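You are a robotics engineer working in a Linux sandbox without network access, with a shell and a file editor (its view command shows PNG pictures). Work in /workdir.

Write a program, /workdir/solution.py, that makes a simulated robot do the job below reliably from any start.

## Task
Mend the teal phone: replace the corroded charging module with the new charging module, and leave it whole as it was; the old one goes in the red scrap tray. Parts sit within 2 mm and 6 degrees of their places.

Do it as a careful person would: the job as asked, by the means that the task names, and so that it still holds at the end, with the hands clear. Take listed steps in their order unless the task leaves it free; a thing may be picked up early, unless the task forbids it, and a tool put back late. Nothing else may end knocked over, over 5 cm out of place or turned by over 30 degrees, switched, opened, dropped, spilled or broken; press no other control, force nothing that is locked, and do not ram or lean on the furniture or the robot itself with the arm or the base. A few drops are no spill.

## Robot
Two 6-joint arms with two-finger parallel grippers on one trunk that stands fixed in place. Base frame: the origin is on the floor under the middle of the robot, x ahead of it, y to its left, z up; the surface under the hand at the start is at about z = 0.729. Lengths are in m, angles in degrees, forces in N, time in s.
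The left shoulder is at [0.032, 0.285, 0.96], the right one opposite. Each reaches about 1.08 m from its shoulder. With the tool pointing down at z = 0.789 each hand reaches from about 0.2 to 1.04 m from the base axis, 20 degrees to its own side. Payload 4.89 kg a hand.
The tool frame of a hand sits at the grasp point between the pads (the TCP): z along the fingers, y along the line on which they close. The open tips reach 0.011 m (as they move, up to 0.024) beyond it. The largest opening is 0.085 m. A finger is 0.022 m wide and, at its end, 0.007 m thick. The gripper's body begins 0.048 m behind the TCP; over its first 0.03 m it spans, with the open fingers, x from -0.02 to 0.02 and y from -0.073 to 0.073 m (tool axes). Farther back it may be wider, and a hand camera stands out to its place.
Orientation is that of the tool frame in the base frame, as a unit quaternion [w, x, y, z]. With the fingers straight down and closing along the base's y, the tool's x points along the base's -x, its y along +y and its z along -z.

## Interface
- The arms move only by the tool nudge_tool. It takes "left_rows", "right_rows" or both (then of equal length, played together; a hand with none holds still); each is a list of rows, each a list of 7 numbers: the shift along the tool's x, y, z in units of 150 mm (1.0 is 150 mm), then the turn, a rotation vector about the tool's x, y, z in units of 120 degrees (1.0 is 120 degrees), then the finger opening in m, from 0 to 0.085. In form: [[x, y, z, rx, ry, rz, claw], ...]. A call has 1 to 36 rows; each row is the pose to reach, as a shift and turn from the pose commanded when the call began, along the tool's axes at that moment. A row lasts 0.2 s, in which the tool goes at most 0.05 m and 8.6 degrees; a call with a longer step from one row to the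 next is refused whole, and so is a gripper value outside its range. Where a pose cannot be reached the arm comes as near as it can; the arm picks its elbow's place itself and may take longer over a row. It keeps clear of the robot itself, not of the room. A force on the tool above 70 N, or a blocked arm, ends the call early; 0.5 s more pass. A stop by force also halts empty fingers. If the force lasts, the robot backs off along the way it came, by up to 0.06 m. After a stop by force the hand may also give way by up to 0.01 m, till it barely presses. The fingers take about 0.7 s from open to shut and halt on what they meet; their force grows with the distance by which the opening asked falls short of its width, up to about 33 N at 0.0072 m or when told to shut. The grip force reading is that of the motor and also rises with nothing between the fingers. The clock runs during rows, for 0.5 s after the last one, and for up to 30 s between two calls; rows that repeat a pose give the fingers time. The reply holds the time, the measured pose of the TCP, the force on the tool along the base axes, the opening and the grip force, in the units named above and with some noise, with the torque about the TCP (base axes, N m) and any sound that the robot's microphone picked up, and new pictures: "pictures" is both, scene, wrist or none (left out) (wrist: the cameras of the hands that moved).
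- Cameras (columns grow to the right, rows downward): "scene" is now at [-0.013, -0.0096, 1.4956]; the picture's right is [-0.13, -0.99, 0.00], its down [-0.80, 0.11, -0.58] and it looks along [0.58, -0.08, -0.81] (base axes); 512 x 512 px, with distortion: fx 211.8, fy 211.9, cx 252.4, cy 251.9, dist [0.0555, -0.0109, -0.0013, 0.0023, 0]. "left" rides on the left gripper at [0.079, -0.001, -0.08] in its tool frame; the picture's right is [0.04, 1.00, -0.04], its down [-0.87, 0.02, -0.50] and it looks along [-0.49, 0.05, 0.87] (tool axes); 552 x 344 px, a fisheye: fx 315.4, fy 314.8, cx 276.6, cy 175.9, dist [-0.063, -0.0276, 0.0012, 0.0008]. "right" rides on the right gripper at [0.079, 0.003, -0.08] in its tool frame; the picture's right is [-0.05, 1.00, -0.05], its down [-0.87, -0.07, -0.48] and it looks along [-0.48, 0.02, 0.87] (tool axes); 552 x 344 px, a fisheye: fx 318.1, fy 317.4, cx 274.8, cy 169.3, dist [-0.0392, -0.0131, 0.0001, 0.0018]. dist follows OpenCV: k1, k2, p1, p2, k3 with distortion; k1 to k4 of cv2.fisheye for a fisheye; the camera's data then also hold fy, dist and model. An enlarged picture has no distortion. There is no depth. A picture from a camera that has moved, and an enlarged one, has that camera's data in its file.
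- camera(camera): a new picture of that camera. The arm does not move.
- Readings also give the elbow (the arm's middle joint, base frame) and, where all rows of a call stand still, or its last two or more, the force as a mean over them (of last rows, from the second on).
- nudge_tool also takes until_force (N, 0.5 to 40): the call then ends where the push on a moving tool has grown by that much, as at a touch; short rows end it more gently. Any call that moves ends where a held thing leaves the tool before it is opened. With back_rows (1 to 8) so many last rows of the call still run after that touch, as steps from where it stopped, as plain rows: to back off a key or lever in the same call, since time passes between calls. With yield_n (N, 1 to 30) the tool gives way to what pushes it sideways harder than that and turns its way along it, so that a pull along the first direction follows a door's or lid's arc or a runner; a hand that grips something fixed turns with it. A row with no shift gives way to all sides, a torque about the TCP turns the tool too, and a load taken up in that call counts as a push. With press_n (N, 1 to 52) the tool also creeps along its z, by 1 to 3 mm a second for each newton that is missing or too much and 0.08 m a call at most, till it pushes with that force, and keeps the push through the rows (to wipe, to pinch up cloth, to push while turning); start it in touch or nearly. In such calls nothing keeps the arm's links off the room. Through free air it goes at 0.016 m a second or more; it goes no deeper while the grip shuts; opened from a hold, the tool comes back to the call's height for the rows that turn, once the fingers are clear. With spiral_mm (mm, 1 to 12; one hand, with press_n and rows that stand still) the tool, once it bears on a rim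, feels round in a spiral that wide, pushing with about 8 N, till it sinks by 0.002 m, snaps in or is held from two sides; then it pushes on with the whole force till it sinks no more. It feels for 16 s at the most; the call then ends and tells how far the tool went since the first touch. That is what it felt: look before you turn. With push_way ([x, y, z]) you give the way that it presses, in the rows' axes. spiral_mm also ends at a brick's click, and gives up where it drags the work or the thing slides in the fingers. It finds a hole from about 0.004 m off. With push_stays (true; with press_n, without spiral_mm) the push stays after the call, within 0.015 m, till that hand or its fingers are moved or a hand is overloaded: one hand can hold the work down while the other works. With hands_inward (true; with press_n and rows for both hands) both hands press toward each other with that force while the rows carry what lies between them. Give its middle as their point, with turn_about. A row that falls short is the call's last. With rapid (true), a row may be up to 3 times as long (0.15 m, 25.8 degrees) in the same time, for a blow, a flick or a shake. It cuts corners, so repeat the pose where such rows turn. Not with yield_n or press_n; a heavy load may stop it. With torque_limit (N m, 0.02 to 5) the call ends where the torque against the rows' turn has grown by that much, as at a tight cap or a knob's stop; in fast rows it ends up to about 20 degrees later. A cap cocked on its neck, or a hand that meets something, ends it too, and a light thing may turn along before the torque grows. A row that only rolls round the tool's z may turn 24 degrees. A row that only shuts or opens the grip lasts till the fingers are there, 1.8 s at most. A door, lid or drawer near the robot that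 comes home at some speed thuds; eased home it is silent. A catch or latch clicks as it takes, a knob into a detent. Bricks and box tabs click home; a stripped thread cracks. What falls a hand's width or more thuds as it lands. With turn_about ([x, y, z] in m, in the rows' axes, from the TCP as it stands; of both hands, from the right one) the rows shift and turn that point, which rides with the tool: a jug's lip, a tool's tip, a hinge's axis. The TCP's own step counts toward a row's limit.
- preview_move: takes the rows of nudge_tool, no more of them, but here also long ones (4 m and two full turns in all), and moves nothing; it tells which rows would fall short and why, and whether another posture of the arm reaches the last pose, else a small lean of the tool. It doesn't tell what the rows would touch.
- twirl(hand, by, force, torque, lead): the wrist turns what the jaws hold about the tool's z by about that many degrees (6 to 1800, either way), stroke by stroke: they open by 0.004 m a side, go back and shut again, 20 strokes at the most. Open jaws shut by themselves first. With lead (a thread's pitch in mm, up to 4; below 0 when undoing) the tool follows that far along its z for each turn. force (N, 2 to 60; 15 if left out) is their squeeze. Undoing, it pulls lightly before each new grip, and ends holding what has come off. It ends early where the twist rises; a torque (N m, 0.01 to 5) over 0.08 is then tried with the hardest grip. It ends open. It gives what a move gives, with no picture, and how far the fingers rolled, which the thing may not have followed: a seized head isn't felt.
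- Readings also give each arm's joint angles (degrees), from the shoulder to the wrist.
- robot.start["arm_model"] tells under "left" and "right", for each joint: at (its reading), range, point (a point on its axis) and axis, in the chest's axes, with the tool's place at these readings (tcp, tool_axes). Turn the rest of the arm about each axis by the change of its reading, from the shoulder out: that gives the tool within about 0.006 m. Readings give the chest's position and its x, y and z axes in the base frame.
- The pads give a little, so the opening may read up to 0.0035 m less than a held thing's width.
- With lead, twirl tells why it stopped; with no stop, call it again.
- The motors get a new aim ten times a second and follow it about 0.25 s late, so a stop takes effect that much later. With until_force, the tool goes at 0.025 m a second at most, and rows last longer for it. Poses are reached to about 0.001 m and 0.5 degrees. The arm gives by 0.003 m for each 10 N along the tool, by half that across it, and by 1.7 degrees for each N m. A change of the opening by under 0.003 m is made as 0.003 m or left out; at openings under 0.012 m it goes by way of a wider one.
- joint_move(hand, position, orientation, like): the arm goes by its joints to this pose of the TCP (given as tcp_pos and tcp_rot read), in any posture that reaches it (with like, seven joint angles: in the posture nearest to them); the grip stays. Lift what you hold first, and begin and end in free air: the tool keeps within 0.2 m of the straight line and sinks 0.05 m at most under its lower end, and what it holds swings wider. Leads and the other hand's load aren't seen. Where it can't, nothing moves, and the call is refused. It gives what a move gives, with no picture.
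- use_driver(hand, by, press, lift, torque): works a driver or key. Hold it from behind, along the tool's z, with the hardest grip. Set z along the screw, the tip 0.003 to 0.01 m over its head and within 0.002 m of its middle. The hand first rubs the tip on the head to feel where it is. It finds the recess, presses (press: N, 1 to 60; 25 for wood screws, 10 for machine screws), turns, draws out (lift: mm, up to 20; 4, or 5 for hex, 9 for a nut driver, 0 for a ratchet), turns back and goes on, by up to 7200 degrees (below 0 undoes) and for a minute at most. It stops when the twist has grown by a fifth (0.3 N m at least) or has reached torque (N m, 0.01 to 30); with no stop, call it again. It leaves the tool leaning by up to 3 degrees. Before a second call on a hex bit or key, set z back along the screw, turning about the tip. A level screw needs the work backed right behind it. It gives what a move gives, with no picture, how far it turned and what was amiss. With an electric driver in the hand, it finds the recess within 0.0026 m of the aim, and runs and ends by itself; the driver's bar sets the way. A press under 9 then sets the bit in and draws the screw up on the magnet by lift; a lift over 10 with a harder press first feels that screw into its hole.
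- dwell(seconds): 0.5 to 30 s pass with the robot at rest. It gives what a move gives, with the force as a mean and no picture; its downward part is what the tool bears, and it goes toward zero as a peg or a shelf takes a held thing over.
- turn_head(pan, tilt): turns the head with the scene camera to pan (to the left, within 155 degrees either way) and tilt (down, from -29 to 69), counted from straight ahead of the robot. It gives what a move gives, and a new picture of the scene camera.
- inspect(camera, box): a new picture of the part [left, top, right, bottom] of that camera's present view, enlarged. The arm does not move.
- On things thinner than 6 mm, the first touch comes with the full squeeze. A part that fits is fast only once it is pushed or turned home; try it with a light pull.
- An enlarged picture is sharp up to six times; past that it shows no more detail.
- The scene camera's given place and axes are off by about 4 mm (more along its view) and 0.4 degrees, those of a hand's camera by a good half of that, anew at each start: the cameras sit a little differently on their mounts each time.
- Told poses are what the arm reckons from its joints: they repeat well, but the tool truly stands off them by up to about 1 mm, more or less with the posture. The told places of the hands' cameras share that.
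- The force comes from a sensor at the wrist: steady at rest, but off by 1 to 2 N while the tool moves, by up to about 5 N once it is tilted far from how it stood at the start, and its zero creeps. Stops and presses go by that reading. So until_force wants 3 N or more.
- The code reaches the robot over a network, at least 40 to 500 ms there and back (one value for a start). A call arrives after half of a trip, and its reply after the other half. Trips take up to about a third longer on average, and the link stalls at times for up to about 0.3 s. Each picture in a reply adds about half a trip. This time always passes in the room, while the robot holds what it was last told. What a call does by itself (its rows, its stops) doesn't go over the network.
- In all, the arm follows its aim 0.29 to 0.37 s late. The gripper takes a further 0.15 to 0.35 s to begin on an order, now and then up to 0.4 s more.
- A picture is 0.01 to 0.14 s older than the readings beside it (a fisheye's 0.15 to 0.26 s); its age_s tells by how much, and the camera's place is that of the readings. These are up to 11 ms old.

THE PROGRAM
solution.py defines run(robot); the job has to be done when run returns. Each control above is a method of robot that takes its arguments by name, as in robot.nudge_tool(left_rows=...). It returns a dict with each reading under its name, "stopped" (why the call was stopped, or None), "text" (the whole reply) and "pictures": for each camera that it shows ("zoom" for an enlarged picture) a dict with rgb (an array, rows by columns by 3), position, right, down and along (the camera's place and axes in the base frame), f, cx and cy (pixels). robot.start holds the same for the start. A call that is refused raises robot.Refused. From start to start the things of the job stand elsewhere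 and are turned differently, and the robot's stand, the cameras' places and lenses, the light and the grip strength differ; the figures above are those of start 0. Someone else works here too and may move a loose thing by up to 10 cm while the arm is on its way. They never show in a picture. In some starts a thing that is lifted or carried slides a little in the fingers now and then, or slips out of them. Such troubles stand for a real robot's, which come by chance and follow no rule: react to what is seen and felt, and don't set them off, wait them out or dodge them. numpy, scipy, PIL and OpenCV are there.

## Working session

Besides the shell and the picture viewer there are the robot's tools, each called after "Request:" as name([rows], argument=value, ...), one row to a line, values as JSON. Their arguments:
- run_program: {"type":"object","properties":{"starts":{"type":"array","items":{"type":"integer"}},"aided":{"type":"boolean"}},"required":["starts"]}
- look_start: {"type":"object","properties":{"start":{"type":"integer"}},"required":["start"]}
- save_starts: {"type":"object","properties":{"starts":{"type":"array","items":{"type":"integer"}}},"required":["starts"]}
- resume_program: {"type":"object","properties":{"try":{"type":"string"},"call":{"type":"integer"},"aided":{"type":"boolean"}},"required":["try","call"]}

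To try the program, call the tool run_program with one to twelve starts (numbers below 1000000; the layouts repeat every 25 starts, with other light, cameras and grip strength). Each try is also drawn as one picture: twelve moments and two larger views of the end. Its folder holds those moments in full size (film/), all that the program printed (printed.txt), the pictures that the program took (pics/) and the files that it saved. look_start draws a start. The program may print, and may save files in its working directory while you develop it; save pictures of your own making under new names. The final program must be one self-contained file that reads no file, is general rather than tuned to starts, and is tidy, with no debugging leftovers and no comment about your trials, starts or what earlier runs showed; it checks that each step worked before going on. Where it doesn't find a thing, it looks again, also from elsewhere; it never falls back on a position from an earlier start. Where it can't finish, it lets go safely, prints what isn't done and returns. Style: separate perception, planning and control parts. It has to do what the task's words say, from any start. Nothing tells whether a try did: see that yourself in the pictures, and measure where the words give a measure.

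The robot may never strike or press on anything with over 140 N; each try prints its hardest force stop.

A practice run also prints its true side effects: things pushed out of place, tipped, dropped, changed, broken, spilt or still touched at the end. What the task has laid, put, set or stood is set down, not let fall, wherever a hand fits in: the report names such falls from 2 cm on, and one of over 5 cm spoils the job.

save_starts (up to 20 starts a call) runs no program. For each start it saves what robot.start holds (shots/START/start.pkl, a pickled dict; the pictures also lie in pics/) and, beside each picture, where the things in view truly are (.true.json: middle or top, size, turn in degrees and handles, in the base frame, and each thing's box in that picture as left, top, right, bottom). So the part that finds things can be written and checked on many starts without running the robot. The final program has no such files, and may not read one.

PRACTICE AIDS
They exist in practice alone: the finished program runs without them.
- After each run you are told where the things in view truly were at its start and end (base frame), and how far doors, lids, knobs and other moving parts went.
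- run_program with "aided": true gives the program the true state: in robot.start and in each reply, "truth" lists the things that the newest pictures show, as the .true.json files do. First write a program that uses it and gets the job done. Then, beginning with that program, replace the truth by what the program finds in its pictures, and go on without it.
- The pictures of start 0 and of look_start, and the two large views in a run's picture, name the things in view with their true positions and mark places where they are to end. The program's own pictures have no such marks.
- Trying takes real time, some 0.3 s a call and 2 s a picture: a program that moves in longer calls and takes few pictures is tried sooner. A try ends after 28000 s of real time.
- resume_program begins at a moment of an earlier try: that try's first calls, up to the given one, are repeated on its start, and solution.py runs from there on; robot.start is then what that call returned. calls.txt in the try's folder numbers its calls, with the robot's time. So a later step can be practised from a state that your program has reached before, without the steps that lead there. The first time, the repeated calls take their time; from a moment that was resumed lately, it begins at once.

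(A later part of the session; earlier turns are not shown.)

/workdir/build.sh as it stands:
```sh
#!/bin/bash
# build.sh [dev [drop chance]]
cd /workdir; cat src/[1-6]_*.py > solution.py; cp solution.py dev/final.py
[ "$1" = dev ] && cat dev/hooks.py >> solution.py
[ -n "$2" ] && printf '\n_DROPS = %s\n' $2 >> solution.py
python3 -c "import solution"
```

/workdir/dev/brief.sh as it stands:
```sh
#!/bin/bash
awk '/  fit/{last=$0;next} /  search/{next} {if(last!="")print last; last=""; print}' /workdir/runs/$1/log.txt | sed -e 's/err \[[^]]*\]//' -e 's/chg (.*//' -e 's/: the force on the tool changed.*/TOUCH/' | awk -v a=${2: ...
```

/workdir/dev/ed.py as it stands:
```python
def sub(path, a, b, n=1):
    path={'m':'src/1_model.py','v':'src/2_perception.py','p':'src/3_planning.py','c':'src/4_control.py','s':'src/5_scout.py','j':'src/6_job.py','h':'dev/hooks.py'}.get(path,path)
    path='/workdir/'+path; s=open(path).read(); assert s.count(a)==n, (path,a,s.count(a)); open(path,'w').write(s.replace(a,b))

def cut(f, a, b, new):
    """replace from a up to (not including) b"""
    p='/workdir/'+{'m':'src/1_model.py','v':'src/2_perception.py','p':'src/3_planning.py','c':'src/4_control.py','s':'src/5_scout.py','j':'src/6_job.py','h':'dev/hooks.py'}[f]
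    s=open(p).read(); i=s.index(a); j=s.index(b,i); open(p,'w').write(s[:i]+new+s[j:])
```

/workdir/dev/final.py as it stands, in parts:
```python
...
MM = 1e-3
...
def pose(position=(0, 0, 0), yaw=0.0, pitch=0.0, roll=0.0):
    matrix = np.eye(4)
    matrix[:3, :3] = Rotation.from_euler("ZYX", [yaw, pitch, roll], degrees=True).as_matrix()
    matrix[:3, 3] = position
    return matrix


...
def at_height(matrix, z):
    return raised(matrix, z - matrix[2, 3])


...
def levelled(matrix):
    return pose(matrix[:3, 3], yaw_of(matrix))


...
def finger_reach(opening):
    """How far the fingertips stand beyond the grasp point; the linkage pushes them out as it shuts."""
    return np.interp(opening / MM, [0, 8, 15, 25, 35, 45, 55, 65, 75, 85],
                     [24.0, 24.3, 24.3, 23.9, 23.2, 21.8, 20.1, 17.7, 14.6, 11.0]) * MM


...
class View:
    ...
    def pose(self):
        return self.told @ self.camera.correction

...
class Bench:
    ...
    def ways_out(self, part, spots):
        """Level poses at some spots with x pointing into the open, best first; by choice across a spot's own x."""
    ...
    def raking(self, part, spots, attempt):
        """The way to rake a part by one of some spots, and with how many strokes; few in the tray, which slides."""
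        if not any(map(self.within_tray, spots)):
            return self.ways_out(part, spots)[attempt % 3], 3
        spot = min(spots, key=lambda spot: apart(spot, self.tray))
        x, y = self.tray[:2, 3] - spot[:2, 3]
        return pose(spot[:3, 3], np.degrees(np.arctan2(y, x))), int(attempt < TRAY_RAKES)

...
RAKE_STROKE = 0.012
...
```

Request:
run_program(starts=[400,402,405,409,411,414,416,417,418,419,421,422])

```text
start 400: the program ran to its end; ended at 1350 s after 594 calls; force stops 0; side effects: none; picture: runs/064_start400/film.png
truly, at the start (base frame, m): phone body middle [0.61, 0.039, 0.76], turned -108.0 degrees; charging module middle [0.57, -0.068, 0.746], turned -83.0 degrees; teal back cover middle [0.61, 0.039, 0.764], turned -108.0 degrees; scrap top [0.636, -0.201, 0.741], turned 148.0 degrees; red scrap tray middle [0.636, -0.201, 0.747], turned 148.0 degrees; phone holder middle [0.61, 0.039, 0.747], turned -108.0 degrees; port repair parts board middle [0.63, 0.058, 0.736], turned -91.0 degrees; port repair leaflet middle [0.898, 0.04, 0.862], turned -94.0 degrees
truly, at the end (base frame, m): phone body middle [0.61, 0.039, 0.76], turned -107.0 degrees; charging module middle [0.564, 0.053, 0.761], turned -107.0 degrees; teal back cover middle [0.61, 0.039, 0.764], turned -108.0 degrees; corroded charging module middle [0.637, -0.207, 0.743], turned -120.0 degrees; scrap top [0.637, -0.201, 0.741], turned 148.0 degrees
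Trying again: TEST DROP: the held thing left the tool
Trying again: TEST DROP: the held thing left the tool
Trying again: TEST DROP: the held thing left the tool
Trying again: TEST DROP: the held thing left the tool
Trying again: the fingers do not get down beside the link strip
Trying again: the fingers do not get down beside the link strip
Trying again: the fingers do not get down beside the link strip
Trying again: TEST DROP: the held thing left the tool
Trying again: TEST DROP: the held thing left the tool
Trying again: TEST DROP: the held thing left the tool
Trying again: TEST DROP: the held thing left the tool
Trying again: the fingers do not get down beside the battery
Trying again: stopped in row 10 (right hand): the held thing left the tool; the commanded pose is now the measured one
Trying again: TEST DROP: the held thing left the tool
The phone is mended and the corroded module lies in the scrap tray.

start 402: the program ran to its end; ended at 909 s after 479 calls; force stops 0; side effects: none; picture: runs/064_start402/film.png
truly, at the start (base frame, m): phone body middle [0.656, 0.053, 0.755], turned -78.0 degrees; charging module middle [0.6, -0.086, 0.741], turned -86.0 degrees; teal back cover middle [0.656, 0.053, 0.758], turned -78.0 degrees; scrap top [0.7, -0.172, 0.735], turned 151.0 degrees; red scrap tray middle [0.7, -0.172, 0.741], turned 151.0 degrees; phone holder middle [0.656, 0.053, 0.741], turned -78.0 degrees; port repair parts board middle [0.652, 0.052, 0.731], turned -86.0 degrees; port repair leaflet middle [0.919, 0.07, 0.856], turned -83.0 degrees
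truly, at the end (base frame, m): phone body middle [0.657, 0.053, 0.755], turned -78.0 degrees; charging module middle [0.61, 0.043, 0.755], turned -77.0 degrees; teal back cover middle [0.657, 0.053, 0.758], turned -78.0 degrees; corroded charging module middle [0.703, -0.176, 0.737], turned -115.0 degrees; scrap top [0.7, -0.172, 0.735], turned 151.0 degrees
Trying again: TEST DROP: the held thing left the tool
Trying again: TEST DROP: the held thing left the tool
Trying again: TEST DROP: the held thing left the tool
Trying again: stopped in row 7 (right hand): the held thing left the tool; the commanded pose is now the measured one
Trying again: TEST DROP: the held thing left the tool
Trying again: TEST DROP: the held thing left the tool
Trying again: TEST DROP: the held thing left the tool
Trying again: TEST DROP: the held thing left the tool
Trying again: TEST DROP: the held thing left the tool
The phone is mended and the corroded module lies in the scrap tray.

start 405: the program ran to its end; ended at 1149 s after 608 calls; force stops 0; side effects: none; picture: runs/064_start405/film.png
truly, at the start (base frame, m): phone body middle [0.729, -0.086, 0.751], turned -75.0 degrees; charging module middle [0.664, -0.222, 0.738], turned 105.0 degrees; teal back cover middle [0.729, -0.086, 0.754], turned -75.0 degrees; scrap top [0.751, -0.34, 0.732], turned -171.0 degrees; red scrap tray middle [0.751, -0.34, 0.738], turned -171.0 degrees; phone holder middle [0.729, -0.086, 0.738], turned -75.0 degrees; port repair parts board middle [0.738, -0.101, 0.728], turned -94.0 degrees
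truly, at the end (base frame, m): phone body middle [0.729, -0.086, 0.751], turned -75.0 degrees; charging module middle [0.685, -0.098, 0.752], turned -75.0 degrees; teal back cover middle [0.729, -0.086, 0.754], turned -75.0 degrees; corroded charging module middle [0.747, -0.34, 0.734], turned 180.0 degrees; scrap top [0.751, -0.34, 0.732], turned -171.0 degrees
Trying again: TEST DROP: the held thing left the tool
Trying again: TEST DROP: the held thing left the tool
Trying again: TEST DROP: the held thing left the tool
Trying again: TEST DROP: the held thing left the tool
Trying again: the fingers do not get down beside the corroded module
Trying again: TEST DROP: the held thing left the tool
Trying again: stopped in row 8 (right hand): the held thing left the tool; the commanded pose is now the measured one
Trying again: the fingers did not close on the new module
Trying again: stopped in row 5 (right hand): the held thing left the tool; the commanded pose is now the measured one
Trying again: stopped in row 9 (right hand): the held thing left the tool; the commanded pose is now the measured one
Trying again: TEST DROP: the held thing left the tool
Trying again: TEST DROP: the held thing left the tool
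Trying again: TEST DROP: the held thing left the tool
Trying again: TEST DROP: the held thing left the tool
The phone is mended and the corroded module lies in the scrap tray.

start 409: the program ran to its end; ended at 1148 s after 531 calls; force stops 0; side effects: none; picture: runs/064_start409/film.png
truly, at the start (base frame, m): phone body middle [0.64, 0.074, 0.757], turned -92.0 degrees; charging module middle [0.621, -0.042, 0.743], turned -75.0 degrees; teal back cover middle [0.64, 0.074, 0.76], turned -92.0 degrees; scrap top [0.721, -0.122, 0.737], turned -103.0 degrees; red scrap tray middle [0.721, -0.122, 0.743], turned -103.0 degrees; phone holder middle [0.64, 0.074, 0.743], turned -92.0 degrees; port repair parts board middle [0.666, 0.088, 0.733], turned -83.0 degrees; port repair leaflet middle [0.931, 0.137, 0.859], turned -86.0 degrees
truly, at the end (base frame, m): phone body middle [0.64, 0.074, 0.757], turned -91.0 degrees; charging module middle [0.593, 0.075, 0.757], turned -91.0 degrees; teal back cover middle [0.64, 0.074, 0.76], turned -91.0 degrees; corroded charging module middle [0.725, -0.124, 0.74], turned -100.0 degrees; scrap top [0.721, -0.122, 0.737], turned -103.0 degrees
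Trying again: TEST DROP: the held thing left the tool
Trying again: TEST DROP: the held thing left the tool
Trying again: TEST DROP: the held thing left the tool
Trying again: TEST DROP: the held thing left the tool
Trying again: TEST DROP: the held thing left the tool
Trying again: the corroded module has shifted in the fingers
Trying again: TEST DROP: the held thing left the tool
Trying again: TEST DROP: the held thing left the tool
Trying again: TEST DROP: the held thing left the tool
Trying again: TEST DROP: the held thing left the tool
Trying again: TEST DROP: the held thing left the tool
The phone is mended and the corroded module lies in the scrap tray.

start 411: the program ran to its end; ended at 961 s after 480 calls; force stops 0; side effects: none; picture: runs/064_start411/film.png
truly, at the start (base frame, m): phone body middle [0.789, 0.096, 0.759], turned -104.0 degrees; charging module middle [0.758, -0.031, 0.746], turned -92.0 degrees; teal back cover middle [0.789, 0.096, 0.762], turned -104.0 degrees; scrap top [0.853, -0.117, 0.741], turned 21.0 degrees; phone holder middle [0.789, 0.096, 0.746], turned -104.0 degrees; port repair parts board middle [0.822, 0.098, 0.737], turned -89.0 degrees; red scrap tray middle [0.853, -0.117, 0.747], turned 21.0 degrees
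truly, at the end (base frame, m): phone body middle [0.789, 0.096, 0.759], turned -104.0 degrees; charging module middle [0.746, 0.107, 0.759], turned -104.0 degrees; teal back cover middle [0.789, 0.096, 0.762], turned -104.0 degrees; corroded charging module middle [0.857, -0.115, 0.743], turned -63.0 degrees; scrap top [0.85, -0.12, 0.741], turned 21.0 degrees
Trying again: TEST DROP: the held thing left the tool
Trying again: TEST DROP: the held thing left the tool
Trying again: TEST DROP: the held thing left the tool
Trying again: TEST DROP: the held thing left the tool
Trying again: TEST DROP: the held thing left the tool
Trying again: TEST DROP: the held thing left the tool
Trying again: TEST DROP: the held thing left the tool
Trying again: TEST DROP: the held thing left the tool
The phone is mended and the corroded module lies in the scrap tray.

start 414: the program ran to its end; ended at 1392 s after 602 calls; force stops 0; side effects: none; picture: runs/064_start414/film.png
truly, at the start (base frame, m): phone body middle [0.676, 0.157, 0.767], turned -66.0 degrees; charging module middle [0.635, 0.001, 0.755], turned -93.0 degrees; teal back cover middle [0.676, 0.157, 0.771], turned -66.0 degrees; scrap top [0.73, -0.085, 0.75], turned 154.0 degrees; red scrap tray middle [0.73, -0.085, 0.756], turned 154.0 degrees; phone holder middle [0.676, 0.157, 0.755], turned -66.0 degrees; port repair parts board middle [0.688, 0.138, 0.746], turned -83.0 degrees
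truly, at the end (base frame, m): phone body middle [0.676, 0.157, 0.767], turned -66.0 degrees; charging module middle [0.635, 0.139, 0.768], turned -66.0 degrees; teal back cover middle [0.676, 0.157, 0.771], turned -66.0 degrees; corroded charging module middle [0.734, -0.091, 0.752], turned -120.0 degrees; scrap top [0.731, -0.085, 0.75], turned 154.0 degrees
Trying again: TEST DROP: the held thing left the tool
Trying again: TEST DROP: the held thing left the tool
Trying again: TEST DROP: the held thing left the tool
Trying again: stopped in row 6 (left hand): the held thing left the tool; the commanded pose is now the measured one
Trying again: TEST DROP: the held thing left the tool
Trying again: TEST DROP: the held thing left the tool
Trying again: TEST DROP: the held thing left the tool
Trying again: TEST DROP: the held thing left the tool
Trying again: the fingers do not get down beside the link strip
Trying again: the link strip has tipped in the fingers
Trying again: TEST DROP: the held thing left the tool
Trying again: TEST DROP: the held thing left the tool
Trying again: stopped in row 7 (left hand): the held thing left the tool; the commanded pose is now the measured one
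Trying again: TEST DROP: the held thing left the tool
The phone is mended and the corroded module lies in the scrap tray.

start 416: the program ran to its end; ended at 1108 s after 482 calls; force stops 0; side effects: none; picture: runs/064_start416/film.png
truly, at the start (base frame, m): phone body middle [0.722, 0.098, 0.765], turned -79.0 degrees; charging module middle [0.685, -0.005, 0.751], turned -85.0 degrees; teal back cover middle [0.722, 0.098, 0.769], turned -79.0 degrees; scrap top [0.776, -0.085, 0.745], turned 72.0 degrees; red scrap tray middle [0.776, -0.085, 0.751], turned 72.0 degrees; port repair parts board middle [0.738, 0.127, 0.741], turned -85.0 degrees; phone holder middle [0.722, 0.098, 0.751], turned -79.0 degrees
truly, at the end (base frame, m): phone body middle [0.722, 0.098, 0.765], turned -79.0 degrees; charging module middle [0.674, 0.088, 0.766], turned -78.0 degrees; teal back cover middle [0.722, 0.098, 0.769], turned -78.0 degrees; corroded charging module middle [0.772, -0.088, 0.747], turned 166.0 degrees; scrap top [0.776, -0.085, 0.745], turned 72.0 degrees
Trying again: TEST DROP: the held thing left the tool
Trying again: TEST DROP: the held thing left the tool
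Trying again: TEST DROP: the held thing left the tool
Trying again: TEST DROP: the held thing left the tool
Trying again: TEST DROP: the held thing left the tool
Trying again: TEST DROP: the held thing left the tool
Trying again: TEST DROP: the held thing left the tool
Trying again: TEST DROP: the held thing left the tool
Trying again: TEST DROP: the held thing left the tool
The phone is mended and the corroded module lies in the scrap tray.

start 417: the program ran to its end; ended at 2006 s after 906 calls; force stops 0; side effects: none; picture: runs/064_start417/film.png
truly, at the start (base frame, m): phone body middle [0.615, 0.079, 0.754], turned -78.0 degrees; charging module middle [0.584, -0.052, 0.742], turned -93.0 degrees; teal back cover middle [0.615, 0.079, 0.757], turned -78.0 degrees; scrap top [0.652, -0.166, 0.737], turned -170.0 degrees; phone holder middle [0.615, 0.079, 0.742], turned -78.0 degrees; red scrap tray middle [0.652, -0.166, 0.744], turned -170.0 degrees; port repair parts board middle [0.642, 0.077, 0.733], turned -88.0 degrees; port repair leaflet middle [0.906, 0.043, 0.858], turned -88.0 degrees
truly, at the end (base frame, m): phone body middle [0.616, 0.079, 0.754], turned -78.0 degrees; charging module middle [0.574, 0.07, 0.755], turned -78.0 degrees; link strip middle [0.412, 0.079, 0.732], turned -64.0 degrees; speaker box middle [0.431, 0.23, 0.729], turned -78.0 degrees; flat battery middle [0.431, -0.016, 0.728], turned -78.0 degrees; teal back cover middle [0.395, 0.114, 0.731], turned -75.0 degrees; corroded charging module middle [0.647, -0.16, 0.739], turned 90.0 degrees; scrap top [0.652, -0.166, 0.737], turned -170.0 degrees
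Trying again: TEST DROP: the held thing left the tool
Trying again: TEST DROP: the held thing left the tool
Trying again: TEST DROP: the held thing left the tool
Trying again: stopped in row 6 (left hand): the held thing left the tool; the commanded pose is now the measured one
Trying again: TEST DROP: the held thing left the tool
Trying again: TEST DROP: the held thing left the tool
Trying again: TEST DROP: the held thing left the tool
Trying again: the link strip does not lie flat
Trying again: the link strip does not lie flat
Trying again: the link strip is not to be seen
Trying again: the link strip is not to be seen
Trying again: the link strip is not to be seen
Trying again: the link strip is not to be seen
Trying again: the link strip is not to be seen
Trying again: the link strip is not to be seen
Trying again: the link strip is not to be seen
Trying again: the link strip is not to be seen
Stopped: the link strip is not to be seen. Not done: fit the link strip; fit the speaker box; fit the battery; fit the back cover; see that the corrod

start 418: the program ran to its end; ended at 1345 s after 608 calls; force stops 0; side effects: none; picture: runs/064_start418/film.png
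truly, at the start (base frame, m): phone body middle [0.646, -0.037, 0.756], turned -81.0 degrees; charging module middle [0.569, -0.173, 0.742], turned 67.0 degrees; teal back cover middle [0.646, -0.037, 0.76], turned -81.0 degrees; scrap top [0.638, -0.289, 0.736], turned -90.0 degrees; red scrap tray middle [0.638, -0.289, 0.742], turned -90.0 degrees; phone holder middle [0.646, -0.037, 0.743], turned -81.0 degrees; port repair parts board middle [0.648, -0.048, 0.733], turned -95.0 degrees; port repair leaflet middle [0.917, -0.069, 0.858], turned -95.0 degrees
truly, at the end (base frame, m): phone body middle [0.646, -0.036, 0.756], turned -81.0 degrees; charging module middle [0.598, -0.044, 0.757], turned -81.0 degrees; teal back cover middle [0.646, -0.036, 0.76], turned -81.0 degrees; corroded charging module middle [0.633, -0.293, 0.739], turned 180.0 degrees; scrap top [0.638, -0.288, 0.736], turned -90.0 degrees
Trying again: TEST DROP: the held thing left the tool
Trying again: TEST DROP: the held thing left the tool
Trying again: TEST DROP: the held thing left the tool
Trying again: TEST DROP: the held thing left the tool
Trying again: TEST DROP: the held thing left the tool
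Trying again: the fingers do not get down beside the new module
Trying again: the fingers do not get down beside the new module
Trying again: the fingers do not get down beside the new module
Trying again: TEST DROP: the held thing left the tool
Trying again: the fingers do not get down beside the overturned link strip
Trying again: the fingers did not close on the link strip
Trying again: TEST DROP: the held thing left the tool
Trying again: TEST DROP: the held thing left the tool
Trying again: TEST DROP: the held thing left the tool
The phone is mended and the corroded module lies in the scrap tray.

start 419: the program ran to its end; ended at 1007 s after 472 calls; force stops 0; side effects: none; picture: runs/064_start419/film.png
truly, at the start (base frame, m): phone body middle [0.697, 0.084, 0.765], turned -92.0 degrees; charging module middle [0.63, -0.058, 0.753], turned 63.0 degrees; teal back cover middle [0.697, 0.084, 0.769], turned -92.0 degrees; scrap top [0.704, -0.183, 0.747], turned 87.0 degrees; red scrap tray middle [0.704, -0.183, 0.753], turned 87.0 degrees; phone holder middle [0.697, 0.084, 0.753], turned -92.0 degrees; port repair parts board middle [0.702, 0.065, 0.743], turned -92.0 degrees
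truly, at the end (base frame, m): phone body middle [0.697, 0.084, 0.765], turned -92.0 degrees; charging module middle [0.653, 0.085, 0.766], turned -92.0 degrees; teal back cover middle [0.697, 0.084, 0.769], turned -92.0 degrees; corroded charging module middle [0.7, -0.186, 0.749], turned -180.0 degrees; scrap top [0.704, -0.183, 0.747], turned 87.0 degrees
Trying again: TEST DROP: the held thing left the tool
Trying again: TEST DROP: the held thing left the tool
Trying again: TEST DROP: the held thing left the tool
Trying again: TEST DROP: the held thing left the tool
Trying again: TEST DROP: the held thing left the tool
Trying again: TEST DROP: the held thing left the tool
Trying again: TEST DROP: the held thing left the tool
Trying again: TEST DROP: the held thing left the tool
The phone is mended and the corroded module lies in the scrap tray.

start 421: the program ran to its end; ended at 1059 s after 494 calls; force stops 0; side effects: none; picture: runs/064_start421/film.png
truly, at the start (base frame, m): phone body middle [0.642, 0.032, 0.756], turned -88.0 degrees; charging module middle [0.599, -0.082, 0.742], turned -89.0 degrees; teal back cover middle [0.642, 0.032, 0.759], turned -88.0 degrees; scrap top [0.679, -0.167, 0.736], turned -71.0 degrees; red scrap tray middle [0.679, -0.167, 0.742], turned -71.0 degrees; phone holder middle [0.642, 0.032, 0.742], turned -88.0 degrees; port repair parts board middle [0.649, 0.052, 0.732], turned -85.0 degrees; port repair leaflet middle [0.918, 0.074, 0.857], turned -85.0 degrees
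truly, at the end (base frame, m): phone body middle [0.642, 0.032, 0.756], turned -88.0 degrees; charging module middle [0.594, 0.031, 0.756], turned -88.0 degrees; teal back cover middle [0.642, 0.032, 0.759], turned -88.0 degrees; corroded charging module middle [0.673, -0.174, 0.738], turned -164.0 degrees; scrap top [0.679, -0.167, 0.736], turned -71.0 degrees
Trying again: TEST DROP: the held thing left the tool
Trying again: TEST DROP: the held thing left the tool
Trying again: TEST DROP: the held thing left the tool
Trying again: TEST DROP: the held thing left the tool
Trying again: stopped in row 10 (right hand): the held thing left the tool; the commanded pose is now the measured one
Trying again: TEST DROP: the held thing left the tool
Trying again: TEST DROP: the held thing left the tool
Trying again: TEST DROP: the held thing left the tool
Trying again: TEST DROP: the held thing left the tool
Trying again: TEST DROP: the held thing left the tool
The phone is mended and the corroded module lies in the scrap tray.

start 422: the program ran to its end; ended at 963 s after 518 calls; force stops 0; side effects: none; picture: runs/064_start422/film.png
truly, at the start (base frame, m): phone body middle [0.648, 0.077, 0.768], turned -82.0 degrees; charging module middle [0.602, -0.03, 0.756], turned 86.0 degrees; teal back cover middle [0.648, 0.077, 0.772], turned -82.0 degrees; scrap top [0.712, -0.14, 0.75], turned -55.0 degrees; red scrap tray middle [0.712, -0.14, 0.756], turned -55.0 degrees; port repair parts board middle [0.658, 0.107, 0.746], turned -84.0 degrees; phone holder middle [0.648, 0.077, 0.755], turned -82.0 degrees
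truly, at the end (base frame, m): phone body middle [0.648, 0.077, 0.768], turned -82.0 degrees; charging module middle [0.603, 0.071, 0.769], turned -82.0 degrees; teal back cover middle [0.648, 0.077, 0.772], turned -82.0 degrees; corroded charging module middle [0.716, -0.143, 0.752], turned -145.0 degrees; scrap top [0.712, -0.14, 0.75], turned -55.0 degrees
Trying again: TEST DROP: the held thing left the tool
Trying again: TEST DROP: the held thing left the tool
Trying again: TEST DROP: the held thing left the tool
Trying again: TEST DROP: the held thing left the tool
Trying again: the fingers do not get down beside the link strip
Trying again: TEST DROP: the held thing left the tool
Trying again: TEST DROP: the held thing left the tool
Trying again: TEST DROP: the held thing left the tool
Trying again: the fingers do not get down beside the link strip
Trying again: TEST DROP: the held thing left the tool
Trying again: TEST DROP: the held thing left the tool
Trying again: TEST DROP: the held thing left the tool
The phone is mended and the corroded module lies in the scrap tray.
```

```bash
cd /workdir; n=$(grep "DROP link" runs/064_start417/log.txt | tail -1 | awk '{print $1}'); echo $n; dev/brief.sh 064_start417 $((n-3)) $((n+190)) | grep -v "screws\|follow" | grep -v "mvL   tip" | cut -c1-130 | head -150
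```

```text
286
283 615.3     mvL F tip (-267.8 -28.5 -23.7 | 0.2 -0.1 -0.1)  w 20.0/20.1 g 0 f [-0.2 -0.4  0.2] 
285 618.8   hold Hold(width=14.7, depth=4.2, at=(31, 0), yaw=0.0, play=7.0, tight=False, lean=0)
286 620.3  -carry
286 620.3   DROP link strip []
287 625.3 PRINT Trying again: TEST DROP: the held thing left the tool
287 625.3  -let_go
289 628.4 == put_in link strip
294 638.6   fit link strip [58] score 0.07 seat (-104.5 -11.7 12.0 | -2.3 -0.2 -0.2) 
294 638.6  -hunt link strip
294 638.6  -seek link strip
296 642.7   fit link strip [59] score 0.28 seat (-74.9 -19.5 -26.9 | 94.6 -8.3 -29.2) 
298 649.2   newcomer link strip 60 (454.6 40.3 739.7 | -151.2 0.0 0.0) None
298 649.2  -seek link strip
300 654.3   fit link strip [61] score 0.17 seat (-158.7 -6.2 -28.1 | -162.5 1.6 1.1) 
300 654.3  -seek overturned link strip
302 658.0   fit overturned link strip [62] score 0.24 seat (-165.1 -5.6 -15.1 | -164.1 -3.0 3.8) 
318 680.6  -seek link strip
320 685.7   fit link strip [71] score 0.22 seat (-158.6 -6.8 -27.3 | -163.6 1.6 -3.3) 
320 685.7  -seek link strip
322 689.8   fit link strip [72] score 0.32 seat (-79.2 2.8 -10.2 | -88.5 2.0 -6.5) 
324 697.4   fit link strip [73] score 0.00 seat (-77.6 1.7 -12.7 | -90.7 -1.2 -5.7) 
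324 697.4  -seek link strip
326 703.5   fit link strip [74] score 0.36 seat (73.0 215.2 -3.9 | -100.3 -1.4 -3.1) 
328 710.5   fit link strip [75] score 0.32 seat (80.0 217.6 -22.9 | -99.8 -0.1 13.6) 
328 710.5  -rake
331 723.8     mvL F tip (-165.1 -8.9 -13.1 | -72.9 0.1 0.1)  w 0.0/0.0 g 21 f [-0.5 -0.3  1. ] )TOUCH
332 725.0     mvL F tip (-165.2 -8.5 -13.0 | -72.9 0.1 0.1)  w 0.0/0.0 g 23 f [-0.3  0.3  0.1] TOUCH
333 727.6     mvL F tip (-168.1 1.8 -13.1 | -72.9 -0.1 0.1)  w 0.0/0.0 g 21 f [-0.8 -1.1  5.8] 
334 728.9     mvL F tip (-168.2 1.9 -13.0 | -72.9 0.1 0.1)  w 0.0/0.0 g 22 f [0.1 0.3 2.2] TOUCH
335 730.2     mvL F tip (-168.2 2.4 -13.0 | -72.9 0.1 0.1)  w 0.0/0.0 g 21 f [0.  0.2 0.7] TOUCH
336 732.8     mvL F tip (-172.0 14.6 -13.0 | -72.9 -0.1 0.1)  w 0.0/0.0 g 21 f [ 0.8 -0.6  4.4] 
337 734.0     mvL F tip (-171.7 14.5 -13.0 | -72.9 0.1 0.1)  w 0.0/0.0 g 21 f [ 0.  -0.1  0.9] TOUCH
338 735.3     mvL F tip (-171.7 14.4 -13.0 | -72.9 0.1 0.1)  w 0.0/0.0 g 21 f [-0.1  0.3  1. ] TOUCH
339 737.9     mvL F tip (-175.2 25.5 -13.1 | -72.9 -0.1 0.1)  w 0.0/0.0 g 21 f [-1.5 -2.   5.4] 
342 745.7   fit link strip [76] score 0.00 seat (-104.7 -10.1 11.9 | -0.3 0.0 -0.1) 
342 745.7  -hunt link strip
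342 745.7  -seek link strip
344 749.9   fit link strip [77] score 0.29 seat (-167.9 15.0 -18.5 | -164.1 0.8 16.2) 
346 756.4   newcomer link strip 78 (440.4 68.7 739.7 | -151.4 0.0 0.0) None
346 756.4  -seek link strip
348 761.5   fit link strip [79] score 0.22 seat (-172.3 6.3 -1.8 | -169.5 19.8 -1.2) 
348 761.5  -seek overturned link strip
350 764.8   fit overturned link strip [80] score 0.21 seat (-171.0 3.3 2.8 | 18.3 8.1 -5.6) 
352 769.7   fit overturned link strip [81] score 0.25 seat (-167.8 9.1 -18.3 | 19.5 6.3 10.3) 
368 791.7  -seek link strip
370 798.2   fit link strip [90] score 0.19 seat (-175.2 1.6 9.7 | -172.0 27.7 -3.4) 
370 798.2  -seek link strip
372 802.1   fit link strip [91] score 0.24 seat (-174.6 2.7 6.1 | -172.9 29.9 -5.2) 
372 802.1  -seek link strip
374 806.1   fit link strip [92] score 0.34 seat (-63.9 4.1 -48.1 | -89.3 1.1 21.5) 
376 812.3   fit link strip [93] score 0.00 seat (-63.8 4.4 -48.3 | -87.8 4.2 21.7) 
376 812.3  -seek overturned link strip
378 816.6   fit overturned link strip [94] score 0.54 seat (-167.8 9.0 -8.3 | -170.1 13.4 30.1) 
380 825.6   fit overturned link strip [95] score 0.14 seat (-167.9 12.8 -16.7 | -163.7 -0.1 29.5) 
380 825.6 PRINT Trying again: the link strip does not lie flat
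380 825.6  -let_go
380 825.6 == put_in link strip
385 842.5   fit link strip [97] score 0.00 seat (-104.7 -10.1 11.9 | -0.3 0.0 -0.1) 
385 842.5  -hunt link strip
385 842.5  -seek link strip
387 846.6   fit link strip [98] score 0.33 seat (-94.7 19.6 24.0 | -91.1 -3.3 -0.9) 
389 854.0   fit link strip [99] score 0.14 seat (-90.7 17.1 9.2 | -89.8 -0.5 7.8) 
391 859.8   newcomer link strip 100 (440.4 68.6 739.7 | -151.4 0.0 0.0) None
391 859.8  -seek link strip
393 866.0   fit link strip [101] score 0.27 seat (-167.5 12.5 -37.8 | -170.4 -13.9 -14.1) 
393 866.0  -seek overturned link strip
395 869.0   fit overturned link strip [102] score 0.54 seat (-169.3 17.7 -21.0 | -164.3 -1.0 -6.0) 
397 873.6   fit overturned link strip [103] score 0.00 seat (-169.2 16.1 -24.2 | -159.8 8.5 -5.4) 
413 895.7  -seek link strip
415 902.0   fit link strip [112] score 0.40 seat (-169.1 16.5 -17.6 | -163.6 0.3 -8.5) 
417 907.3   fit link strip [113] score 0.21 seat (-167.2 12.9 -26.3 | -165.1 -3.4 -4.5) 
417 907.3  -seek link strip
419 911.5   fit link strip [114] score 0.31 seat (-169.4 17.9 -21.4 | -164.2 -1.0 -28.2) 
421 917.9   fit link strip [115] score 0.24 seat (-169.9 20.3 -22.4 | -164.1 -1.2 -18.0) 
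421 917.9  -seek link strip
423 923.6   fit link strip [116] score 0.27 seat (-66.4 11.6 -37.4 | -88.0 3.4 -1.5) 
425 931.0   fit link strip [117] score 0.00 seat (-64.2 10.8 -41.4 | -87.7 3.5 1.1) 
425 931.0  -rake
428 946.4     mvL F tip (-171.1 25.0 -18.8 | 16.7 0.3 -0.2)  w 0.0/0.0 g 25 f [-0.2 -0.1  0.1] )TOUCH
429 947.7     mvL F tip (-171.2 25.6 -18.8 | 16.7 0.3 -0.2)  w 0.0/0.0 g 25 f [-0.3 -0.1 -0.1] TOUCH
430 950.2     mvL F tip (-182.5 23.0 -18.6 | 16.7 0.2 -0.2)  w 0.0/0.0 g 25 f [0.  0.5 6. ] 
431 951.6     mvL F tip (-182.6 22.5 -18.6 | 16.7 0.3 -0.2)  w 0.0/0.0 g 25 f [-0.6 -0.2  0.1] TOUCH
432 952.9     mvL F tip (-182.3 22.1 -18.6 | 16.7 0.3 -0.2)  w 0.0/0.0 g 26 f [-0.5 -0.3  0.5] TOUCH
433 955.4     mvL F tip (-193.5 19.2 -18.6 | 16.7 0.2 -0.2)  w 0.0/0.0 g 25 f [1.4 1.3 5.4] 
434 956.8     mvL F tip (-194.1 19.0 -18.6 | 16.7 0.3 -0.2)  w 0.0/0.0 g 25 f [-0.5  0.4  1.2] TOUCH
435 958.2     mvL F tip (-194.0 18.8 -18.6 | 16.7 0.3 -0.2)  w 0.0/0.0 g 25 f [0.1 0.  0.9] TOUCH
436 960.7     mvL F tip (-205.1 15.7 -19.1 | 16.7 0.1 -0.2)  w 0.0/0.0 g 26 f [1.8 0.7 2. ] 
439 966.6   fit link strip [118] score 0.05 seat (-102.8 -11.0 11.8 | -0.5 1.1 -0.2) 
439 966.6  -hunt link strip
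439 966.6  -seek link strip
441 970.7   fit link strip [119] score 0.31 seat (-75.4 -18.8 -26.1 | 92.9 -5.3 -29.1) 
443 980.6   fit link strip [120] score 0.00 seat (-75.5 -18.0 -25.7 | 90.6 -0.5 -28.3) 
445 987.6   newcomer link strip 121 (422.9 60.7 739.7 | -150.5 0.0 0.0) None
445 987.6  -seek link strip
447 994.1   fit link strip [122] score 0.20 seat (-183.3 7.0 -29.5 | -165.9 -16.6 6.4) 
447 994.1  -seek overturned link strip
449 997.4   fit overturned link strip [123] score 0.25 seat (-186.2 19.8 -35.4 | -161.8 10.4 -3.6) 
451 1006.0   fit overturned link strip [124] score 0.19 seat (-185.2 21.6 -34.2 | -163.0 5.4 3.7) 
467 1029.2  -seek link strip
469 1035.9   fit link strip [133] score 0.14 seat (-178.4 7.3 -39.2 | 14.1 13.7 -22.7) 
469 1035.9  -seek link strip
471 1040.4   fit link strip [134] score 0.32 seat (-78.7 2.9 -10.8 | -88.8 1.5 -6.2) 
473 1047.8   fit link strip [135] score 0.00 seat (-78.9 3.0 -10.5 | -89.4 0.6 -6.3) 
473 1047.8  -seek link strip
475 1053.6   fit link strip [136] score 0.35 seat (72.4 214.3 -2.9 | -99.5 0.5 -3.1) 
```

View /workdir/runs/064_start417/film.png

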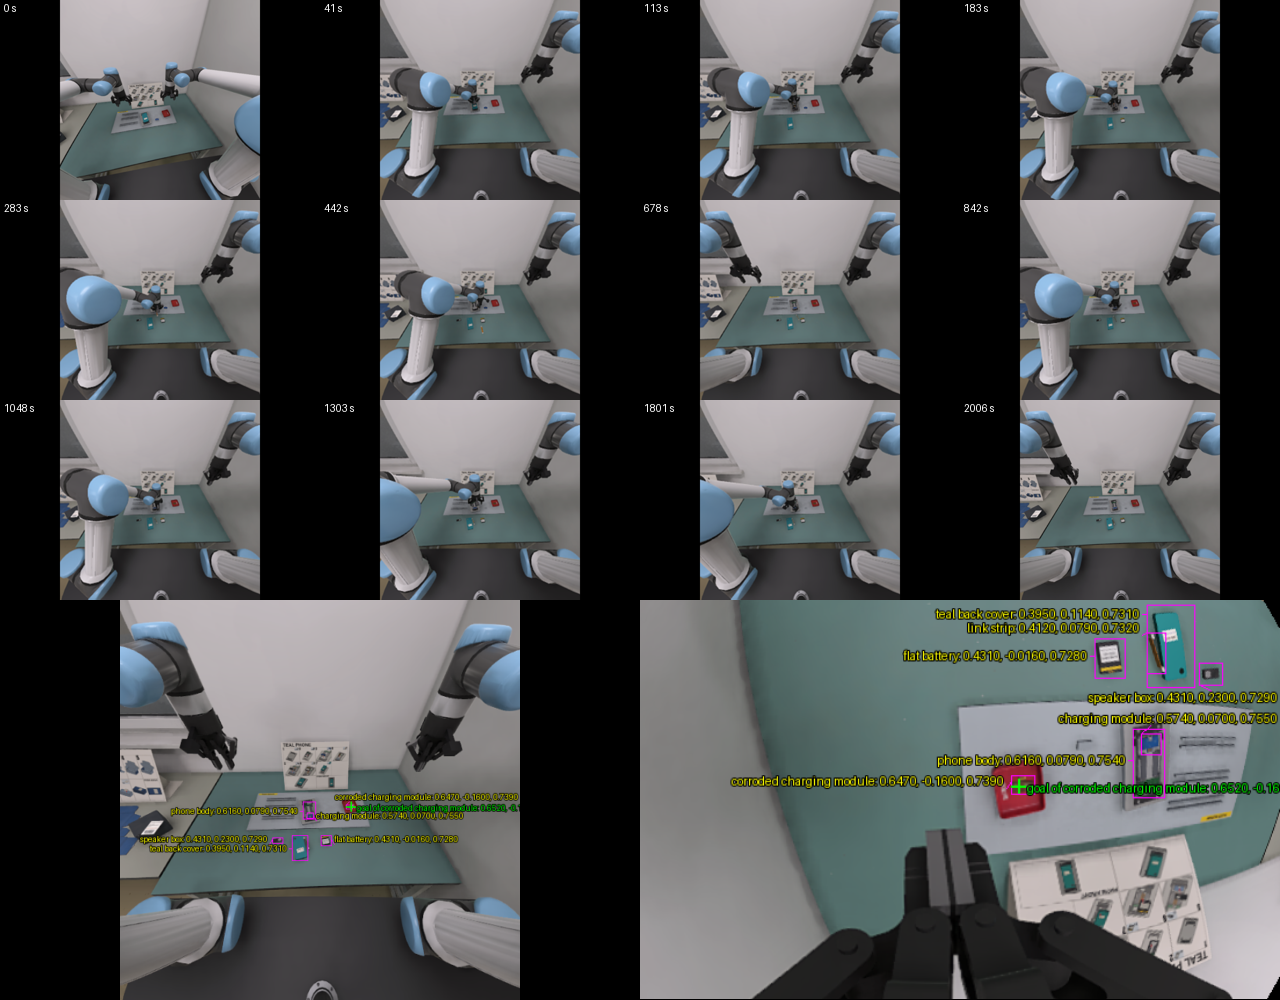

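```bash
cd /workdir && PYTHONPATH=dev python3 - <<'E'
from ed import sub
sub('p','''    def raking(self, part, spots, attempt):
        """The way to rake a part by one of some spots, and with how many strokes; few in the tray, which slides."""
        if not any(map(self.within_tray, spots)):
            return self.ways_out(part, spots)[attempt % 3], 3
''','''    def raking(self, part, spots, attempt, lean=0):
        """The way to rake a part by one of some spots, and with how many strokes; few in the tray, which slides."""
        if not any(map(self.within_tray, spots)):
            return self.ways_out(part, spots)[attempt % 3] @ pose(pitch=lean), 3
''')
sub('p','''TRAY_RAKES = 3
''','''TRAY_RAKES = 3
TOPPLING_LEAN = 20          # degrees; under level fingertips a part that stands on edge may just slide along
''')
sub('j','''        start = at_height(way @ pose((-3 * MM, 0, 0)), bench.travel_level + 0.02)
''','''        start = at_height(way @ pose((-3 * MM, 0, finger_reach(0))), bench.travel_level + 0.02)
''')
sub('j','''way[:3, 0] * RAKE_STROKE''','''levelled(way)[:3, 0] * RAKE_STROKE''')
sub('j','''[stray.place], self.rakes))''','''[stray.place], self.rakes, TOPPLING_LEAN))''')
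E
python3 dev/resume.py -n 1 064_start417:289
```

```text
064_start417 real call 295
 step 9 fit the link strip held None
```

Request:
resume_program(try="064_start417", call=295)

```text
start 417: the program ran to its end; ended at 1277 s after 286 calls; force stops 0; side effects: none; picture: runs/065_start417/film.png
truly, at the start (base frame, m): phone body middle [0.615, 0.079, 0.754], turned -78.0 degrees; charging module middle [0.584, -0.052, 0.742], turned -93.0 degrees; teal back cover middle [0.615, 0.079, 0.757], turned -78.0 degrees; scrap top [0.652, -0.166, 0.737], turned -170.0 degrees; phone holder middle [0.615, 0.079, 0.742], turned -78.0 degrees; red scrap tray middle [0.652, -0.166, 0.744], turned -170.0 degrees; port repair parts board middle [0.642, 0.077, 0.733], turned -88.0 degrees; port repair leaflet middle [0.906, 0.043, 0.858], turned -88.0 degrees
truly, at the end (base frame, m): phone body middle [0.616, 0.079, 0.754], turned -78.0 degrees; charging module middle [0.574, 0.07, 0.755], turned -78.0 degrees; link strip middle [0.615, 0.079, 0.756], turned -78.0 degrees; speaker box middle [0.431, 0.23, 0.729], turned -78.0 degrees; flat battery middle [0.431, -0.016, 0.728], turned -78.0 degrees; teal back cover middle [0.396, 0.11, 0.731], turned -78.0 degrees; corroded charging module middle [0.647, -0.16, 0.739], turned 90.0 degrees; scrap top [0.652, -0.166, 0.737], turned -170.0 degrees
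Trying again: the link strip does not lie flat
Trying again: the link strip does not lie flat
The phone is mended and the corroded module lies in the scrap tray.
```

```bash
cd /workdir && sed -n 292,298p runs/064_start417/calls.txt; dev/brief.sh 065_start417 | grep -v "screws\|follow" | grep -A60 -- "-rake" | cut -c1-130 | head -70
```

```text
292 623.4 s nudge_tool
293 625.3 s nudge_tool
294 627.2 s nudge_tool
295 628.4 s nudge_tool
296 629.5 s nudge_tool
297 633.4 s nudge_tool
298 633.7 s inspect
 41 716.4  -rake
 42 718.3     mvL   tip (68.3 187.6 39.4 | -99.7 0.1 -0.1)  w 29.5/29.1 g 0 f [-0.7  0.2 -0.6] 
 43 723.0     mvL   tip (-165.4 -7.7 40.1 | -72.9 -20.0 -0.2)  w 0.0/0.0 g 22 f [ 0.3 -0.2 -1. ] 
 44 729.8     mvL F tip (-165.3 -8.1 -15.1 | -72.9 -20.0 -0.2)  w 0.0/0.0 g 21 f [ 0.7 -0.8  0.1] )TOUCH
 45 731.2     mvL F tip (-165.4 -7.9 -15.1 | -72.9 -20.0 -0.2)  w 0.0/0.0 g 21 f [ 0.3 -0.3  0.4] TOUCH
 46 733.8     mvL F tip (-169.0 1.3 -21.7 | -72.9 -20.0 -0.2)  w 0.0/0.0 g 22 f [-0.7 -1.  -0.6] 
 47 735.0     mvL F tip (-168.8 1.2 -22.4 | -72.9 -20.0 -0.2)  w 0.0/0.0 g 22 f [-0.1 -0.5  0.3] TOUCH
 48 736.3     mvL F tip (-168.8 1.3 -22.4 | -72.9 -20.0 -0.2)  w 0.0/0.0 g 22 f [ 0.1 -0.7  0.1] TOUCH
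 49 738.9     mvL F tip (-170.4 9.6 -22.3 | -73.0 -20.6 0.0)  w 0.0/0.0 g 22 f [ 3.1 -5.9  8.4] 
 50 740.2     mvL F tip (-171.3 10.8 -22.2 | -73.0 -20.6 0.0)  w 0.0/0.0 g 22 f [ 0.7 -1.4  0.5] TOUCH
 51 741.5     mvL F tip (-171.2 11.4 -22.3 | -73.2 -20.2 0.2)  w 0.0/0.0 g 22 f [ 0.9 -1.1 -0.1] TOUCH
 52 744.2     mvL F tip (-173.2 19.9 -22.3 | -73.3 -20.8 0.3)  w 0.0/0.0 g 22 f [ 2.1 -5.7  7.7] 
 53 746.5     mvL   tip (-174.2 21.1 36.1 | -73.2 -20.2 0.2)  w 0.0/0.0 g 22 f [ 0.2 -0.6 -1.5] 
 54 752.2     mvL   tip (-79.0 -8.7 37.0 | 44.9 -0.1 0.9)  w 28.8/29.1 g 0 f [-1.1  0.7 -0.2] 
 55 752.2   fit link strip [21] score 0.00 seat (-104.7 -10.1 11.9 | -0.3 0.0 -0.1) 
 55 752.2  -hunt link strip
 55 752.2  -seek link strip
 56 756.4     mvL   tip (-106.4 -38.3 139.2 | 44.9 0.1 -0.1)  w 85.3/85.0 g 0 f [-0.5  0.3 -1.1] 
 57 756.4   fit link strip [22] score 0.51 seat (-160.5 -11.1 -18.6 | -163.4 -1.3 40.7) 
 58 763.6     mvL   tip (-193.0 -10.9 18.3 | -27.8 0.1 0.1)  w 24.4/24.5 g 0 f [0.  0.7 0.5] 
 59 763.6   fit link strip [23] score 0.27 seat (-161.0 -10.7 -19.7 | -163.8 1.6 42.0) 
 60 769.3     mvL   tip (-125.3 261.8 424.3 | -12.1 -0.2 0.1)  w 24.4/24.5 g 0 f [ 0.  -0.5 -0.4] 
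 61 769.3   newcomer link strip 24 (454.5 40.3 739.7 | -151.1 0.0 0.0) None
 61 769.3  -seek link strip
 62 775.8     mvL   tip (-167.1 -34.0 108.2 | 44.9 -0.1 0.1)  w 85.3/85.0 g 0 f [-0.3  0.6  0.2] 
 63 775.8   fit link strip [25] score 0.20 seat (-160.0 -8.6 -22.7 | -167.5 1.0 14.3) 
 63 775.8  -seek overturned link strip
 64 779.1     mvL   tip (-167.2 -33.9 106.6 | 44.9 -0.1 0.1)  w 85.3/85.0 g 0 f [-0.2  0.2 -0.1] 
 65 779.1   fit overturned link strip [26] score 0.23 seat (-162.2 -21.5 -20.7 | -173.3 30.3 -9.7) 
 66 785.1     mvL   tip (-126.1 262.6 436.7 | -11.6 0.1 -0.3)  w 85.3/85.0 g 0 f [ 0.  -0.6  0. ] 
 68 787.5     mvL   tip (-124.9 262.0 436.8 | -11.6 0.1 -0.3)  w 85.3/85.0 g 0 f [ 0.  -0.5  0. ] 
 70 789.8     mvL   tip (-124.9 262.2 437.5 | -12.1 -0.3 0.0)  w 85.3/85.0 g 0 f [-0.1 -0.1 -0.4] 
 72 792.1     mvL   tip (-125.0 261.2 437.5 | -12.1 -0.3 0.0)  w 85.3/85.0 g 0 f [ 0.4 -0.2 -0.7] 
 74 794.5     mvL   tip (-125.0 261.2 437.5 | -12.1 0.2 -0.0)  w 85.3/85.0 g 0 f [ 0.4  0.  -1.1] 
 76 796.9     mvL   tip (-125.0 261.2 437.5 | -12.1 0.2 -0.0)  w 85.3/85.0 g 0 f [ 0.6  0.1 -0.8] 
 78 799.1     mvL   tip (-125.6 262.1 438.0 | -11.5 -0.3 -0.0)  w 85.3/85.0 g 0 f [ 0.1 -0.4 -0.4] 
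 80 801.5     mvL   tip (-125.6 262.1 438.1 | -11.5 -0.3 -0.0)  w 85.3/85.0 g 0 f [ 0.3 -0.4 -0.5] 
 81 801.5  -seek link strip
 82 806.6     mvL   tip (-168.9 -31.5 107.2 | 45.0 -0.4 0.2)  w 85.3/85.0 g 0 f [0.  0.1 0. ] 
 83 806.6   fit link strip [35] score 0.17 seat (-159.5 -8.2 -23.7 | 12.6 -0.2 -13.7) 
 83 806.6  -seek link strip
 84 810.8     mvL   tip (-134.3 -17.7 107.2 | 44.9 0.1 -0.1)  w 85.3/85.0 g 0 f [-0.6  0.3 -0.3] 
 85 810.8   fit link strip [36] score 0.21 seat (-95.3 -10.0 12.7 | -88.4 3.3 -16.2) 
 85 810.8  -seek link strip
 86 816.8     mvL   tip (77.7 195.0 106.0 | 44.9 0.2 -0.1)  w 85.3/85.0 g 0 f [ 0.1  0.  -0.2] 
 87 816.8   fit link strip [37] score 0.34 seat (85.5 221.7 -31.7 | -99.6 1.0 2.5) 
 88 824.0     mvL   tip (78.8 194.5 17.9 | -54.4 0.4 -0.2)  w 28.8/29.1 g 0 f [ 0.  -0.1 -0.3] 
 89 824.0   fit link strip [38] score 0.30 seat (81.2 210.0 -14.4 | -99.8 -0.3 -10.3) 
 89 824.0  -seek overturned link strip
 90 830.6     mvL   tip (-106.8 -38.0 138.0 | 44.9 0.1 -0.2)  w 85.3/85.0 g 0 f [ 0.   0.1 -0.7] 
 91 830.6   fit overturned link strip [39] score 0.36 seat (-160.1 -13.2 -20.7 | -163.4 -1.1 2.5) 
 92 839.9     mvL   tip (-187.6 -20.4 18.5 | -118.3 0.2 -0.0)  w 28.8/29.1 g 0 f [ 0.1  0.1 -0.2] 
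 93 839.9   fit overturned link strip [40] score 0.34 seat (-160.5 -13.8 -20.2 | -163.7 -0.1 8.1) 
 93 839.9 PRINT Trying again: the link strip does not lie flat
 93 839.9  -let_go
 93 839.9 == put_in link strip
 94 841.7     mvL   tip (-188.0 -19.9 36.0 | -118.3 0.2 -0.0)  w 28.8/29.1 g 0 f [-0.3 -0.2 -0.6] 
 95 849.4     mvL   tip (-0.7 25.0 80.4 | 84.9 -0.0 0.3)  w 12.0/12.0 g 0 f [-0.1  0.3 -0.5] 
 97 856.0     mvL   tip (-77.8 -9.5 41.6 | -45.1 0.3 0.2)  w 28.8/29.1 g 0 f [ 0.2 -0.7  0.1] 
 98 856.0   fit link strip [42] score 0.00 seat (-104.7 -10.1 11.9 | -0.3 0.0 -0.1) 
 98 856.0  -hunt link strip
--
138 942.1  -rake
139 944.0     mvL   tip (-38.6 -2.8 38.2 | -135.0 0.1 -0.2)  w 24.8/24.5 g 0 f [ 0.1 -0.5 -0.9] 
140 948.5     mvL   tip (-164.5 -8.6 39.8 | -72.9 -20.0 -0.2)  w 0.0/0.0 g 25 f [ 0.1 -0.1 -0.6] 
141 955.2     mvL F tip (-164.5 -8.9 -14.6 | -72.9 -20.0 -0.2)  w 0.0/0.0 g 21 f [ 0.4 -0.3  0.4] )TOUCH
142 956.6     mvL F tip (-164.5 -8.2 -14.8 | -72.9 -20.0 -0.2)  w 0.0/0.0 g 21 f [ 0.3 -0.8  0.3] TOUCH
143 957.9     mvL F tip (-164.4 -8.4 -14.9 | -72.9 -20.0 -0.2)  w 0.0/0.0 g 21 f [ 0.  -0.5  0.2] TOUCH
144 960.4     mvL F tip (-167.0 1.3 -20.5 | -72.9 -20.0 -0.2)  w 0.0/0.0 g 25 f [-0.5 -1.2 -0.5] 
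145 961.9     mvL F tip (-167.0 1.0 -22.3 | -72.9 -20.0 -0.2)  w 0.0/0.0 g 25 f [-0.2 -1.   0.8] TOUCH
```

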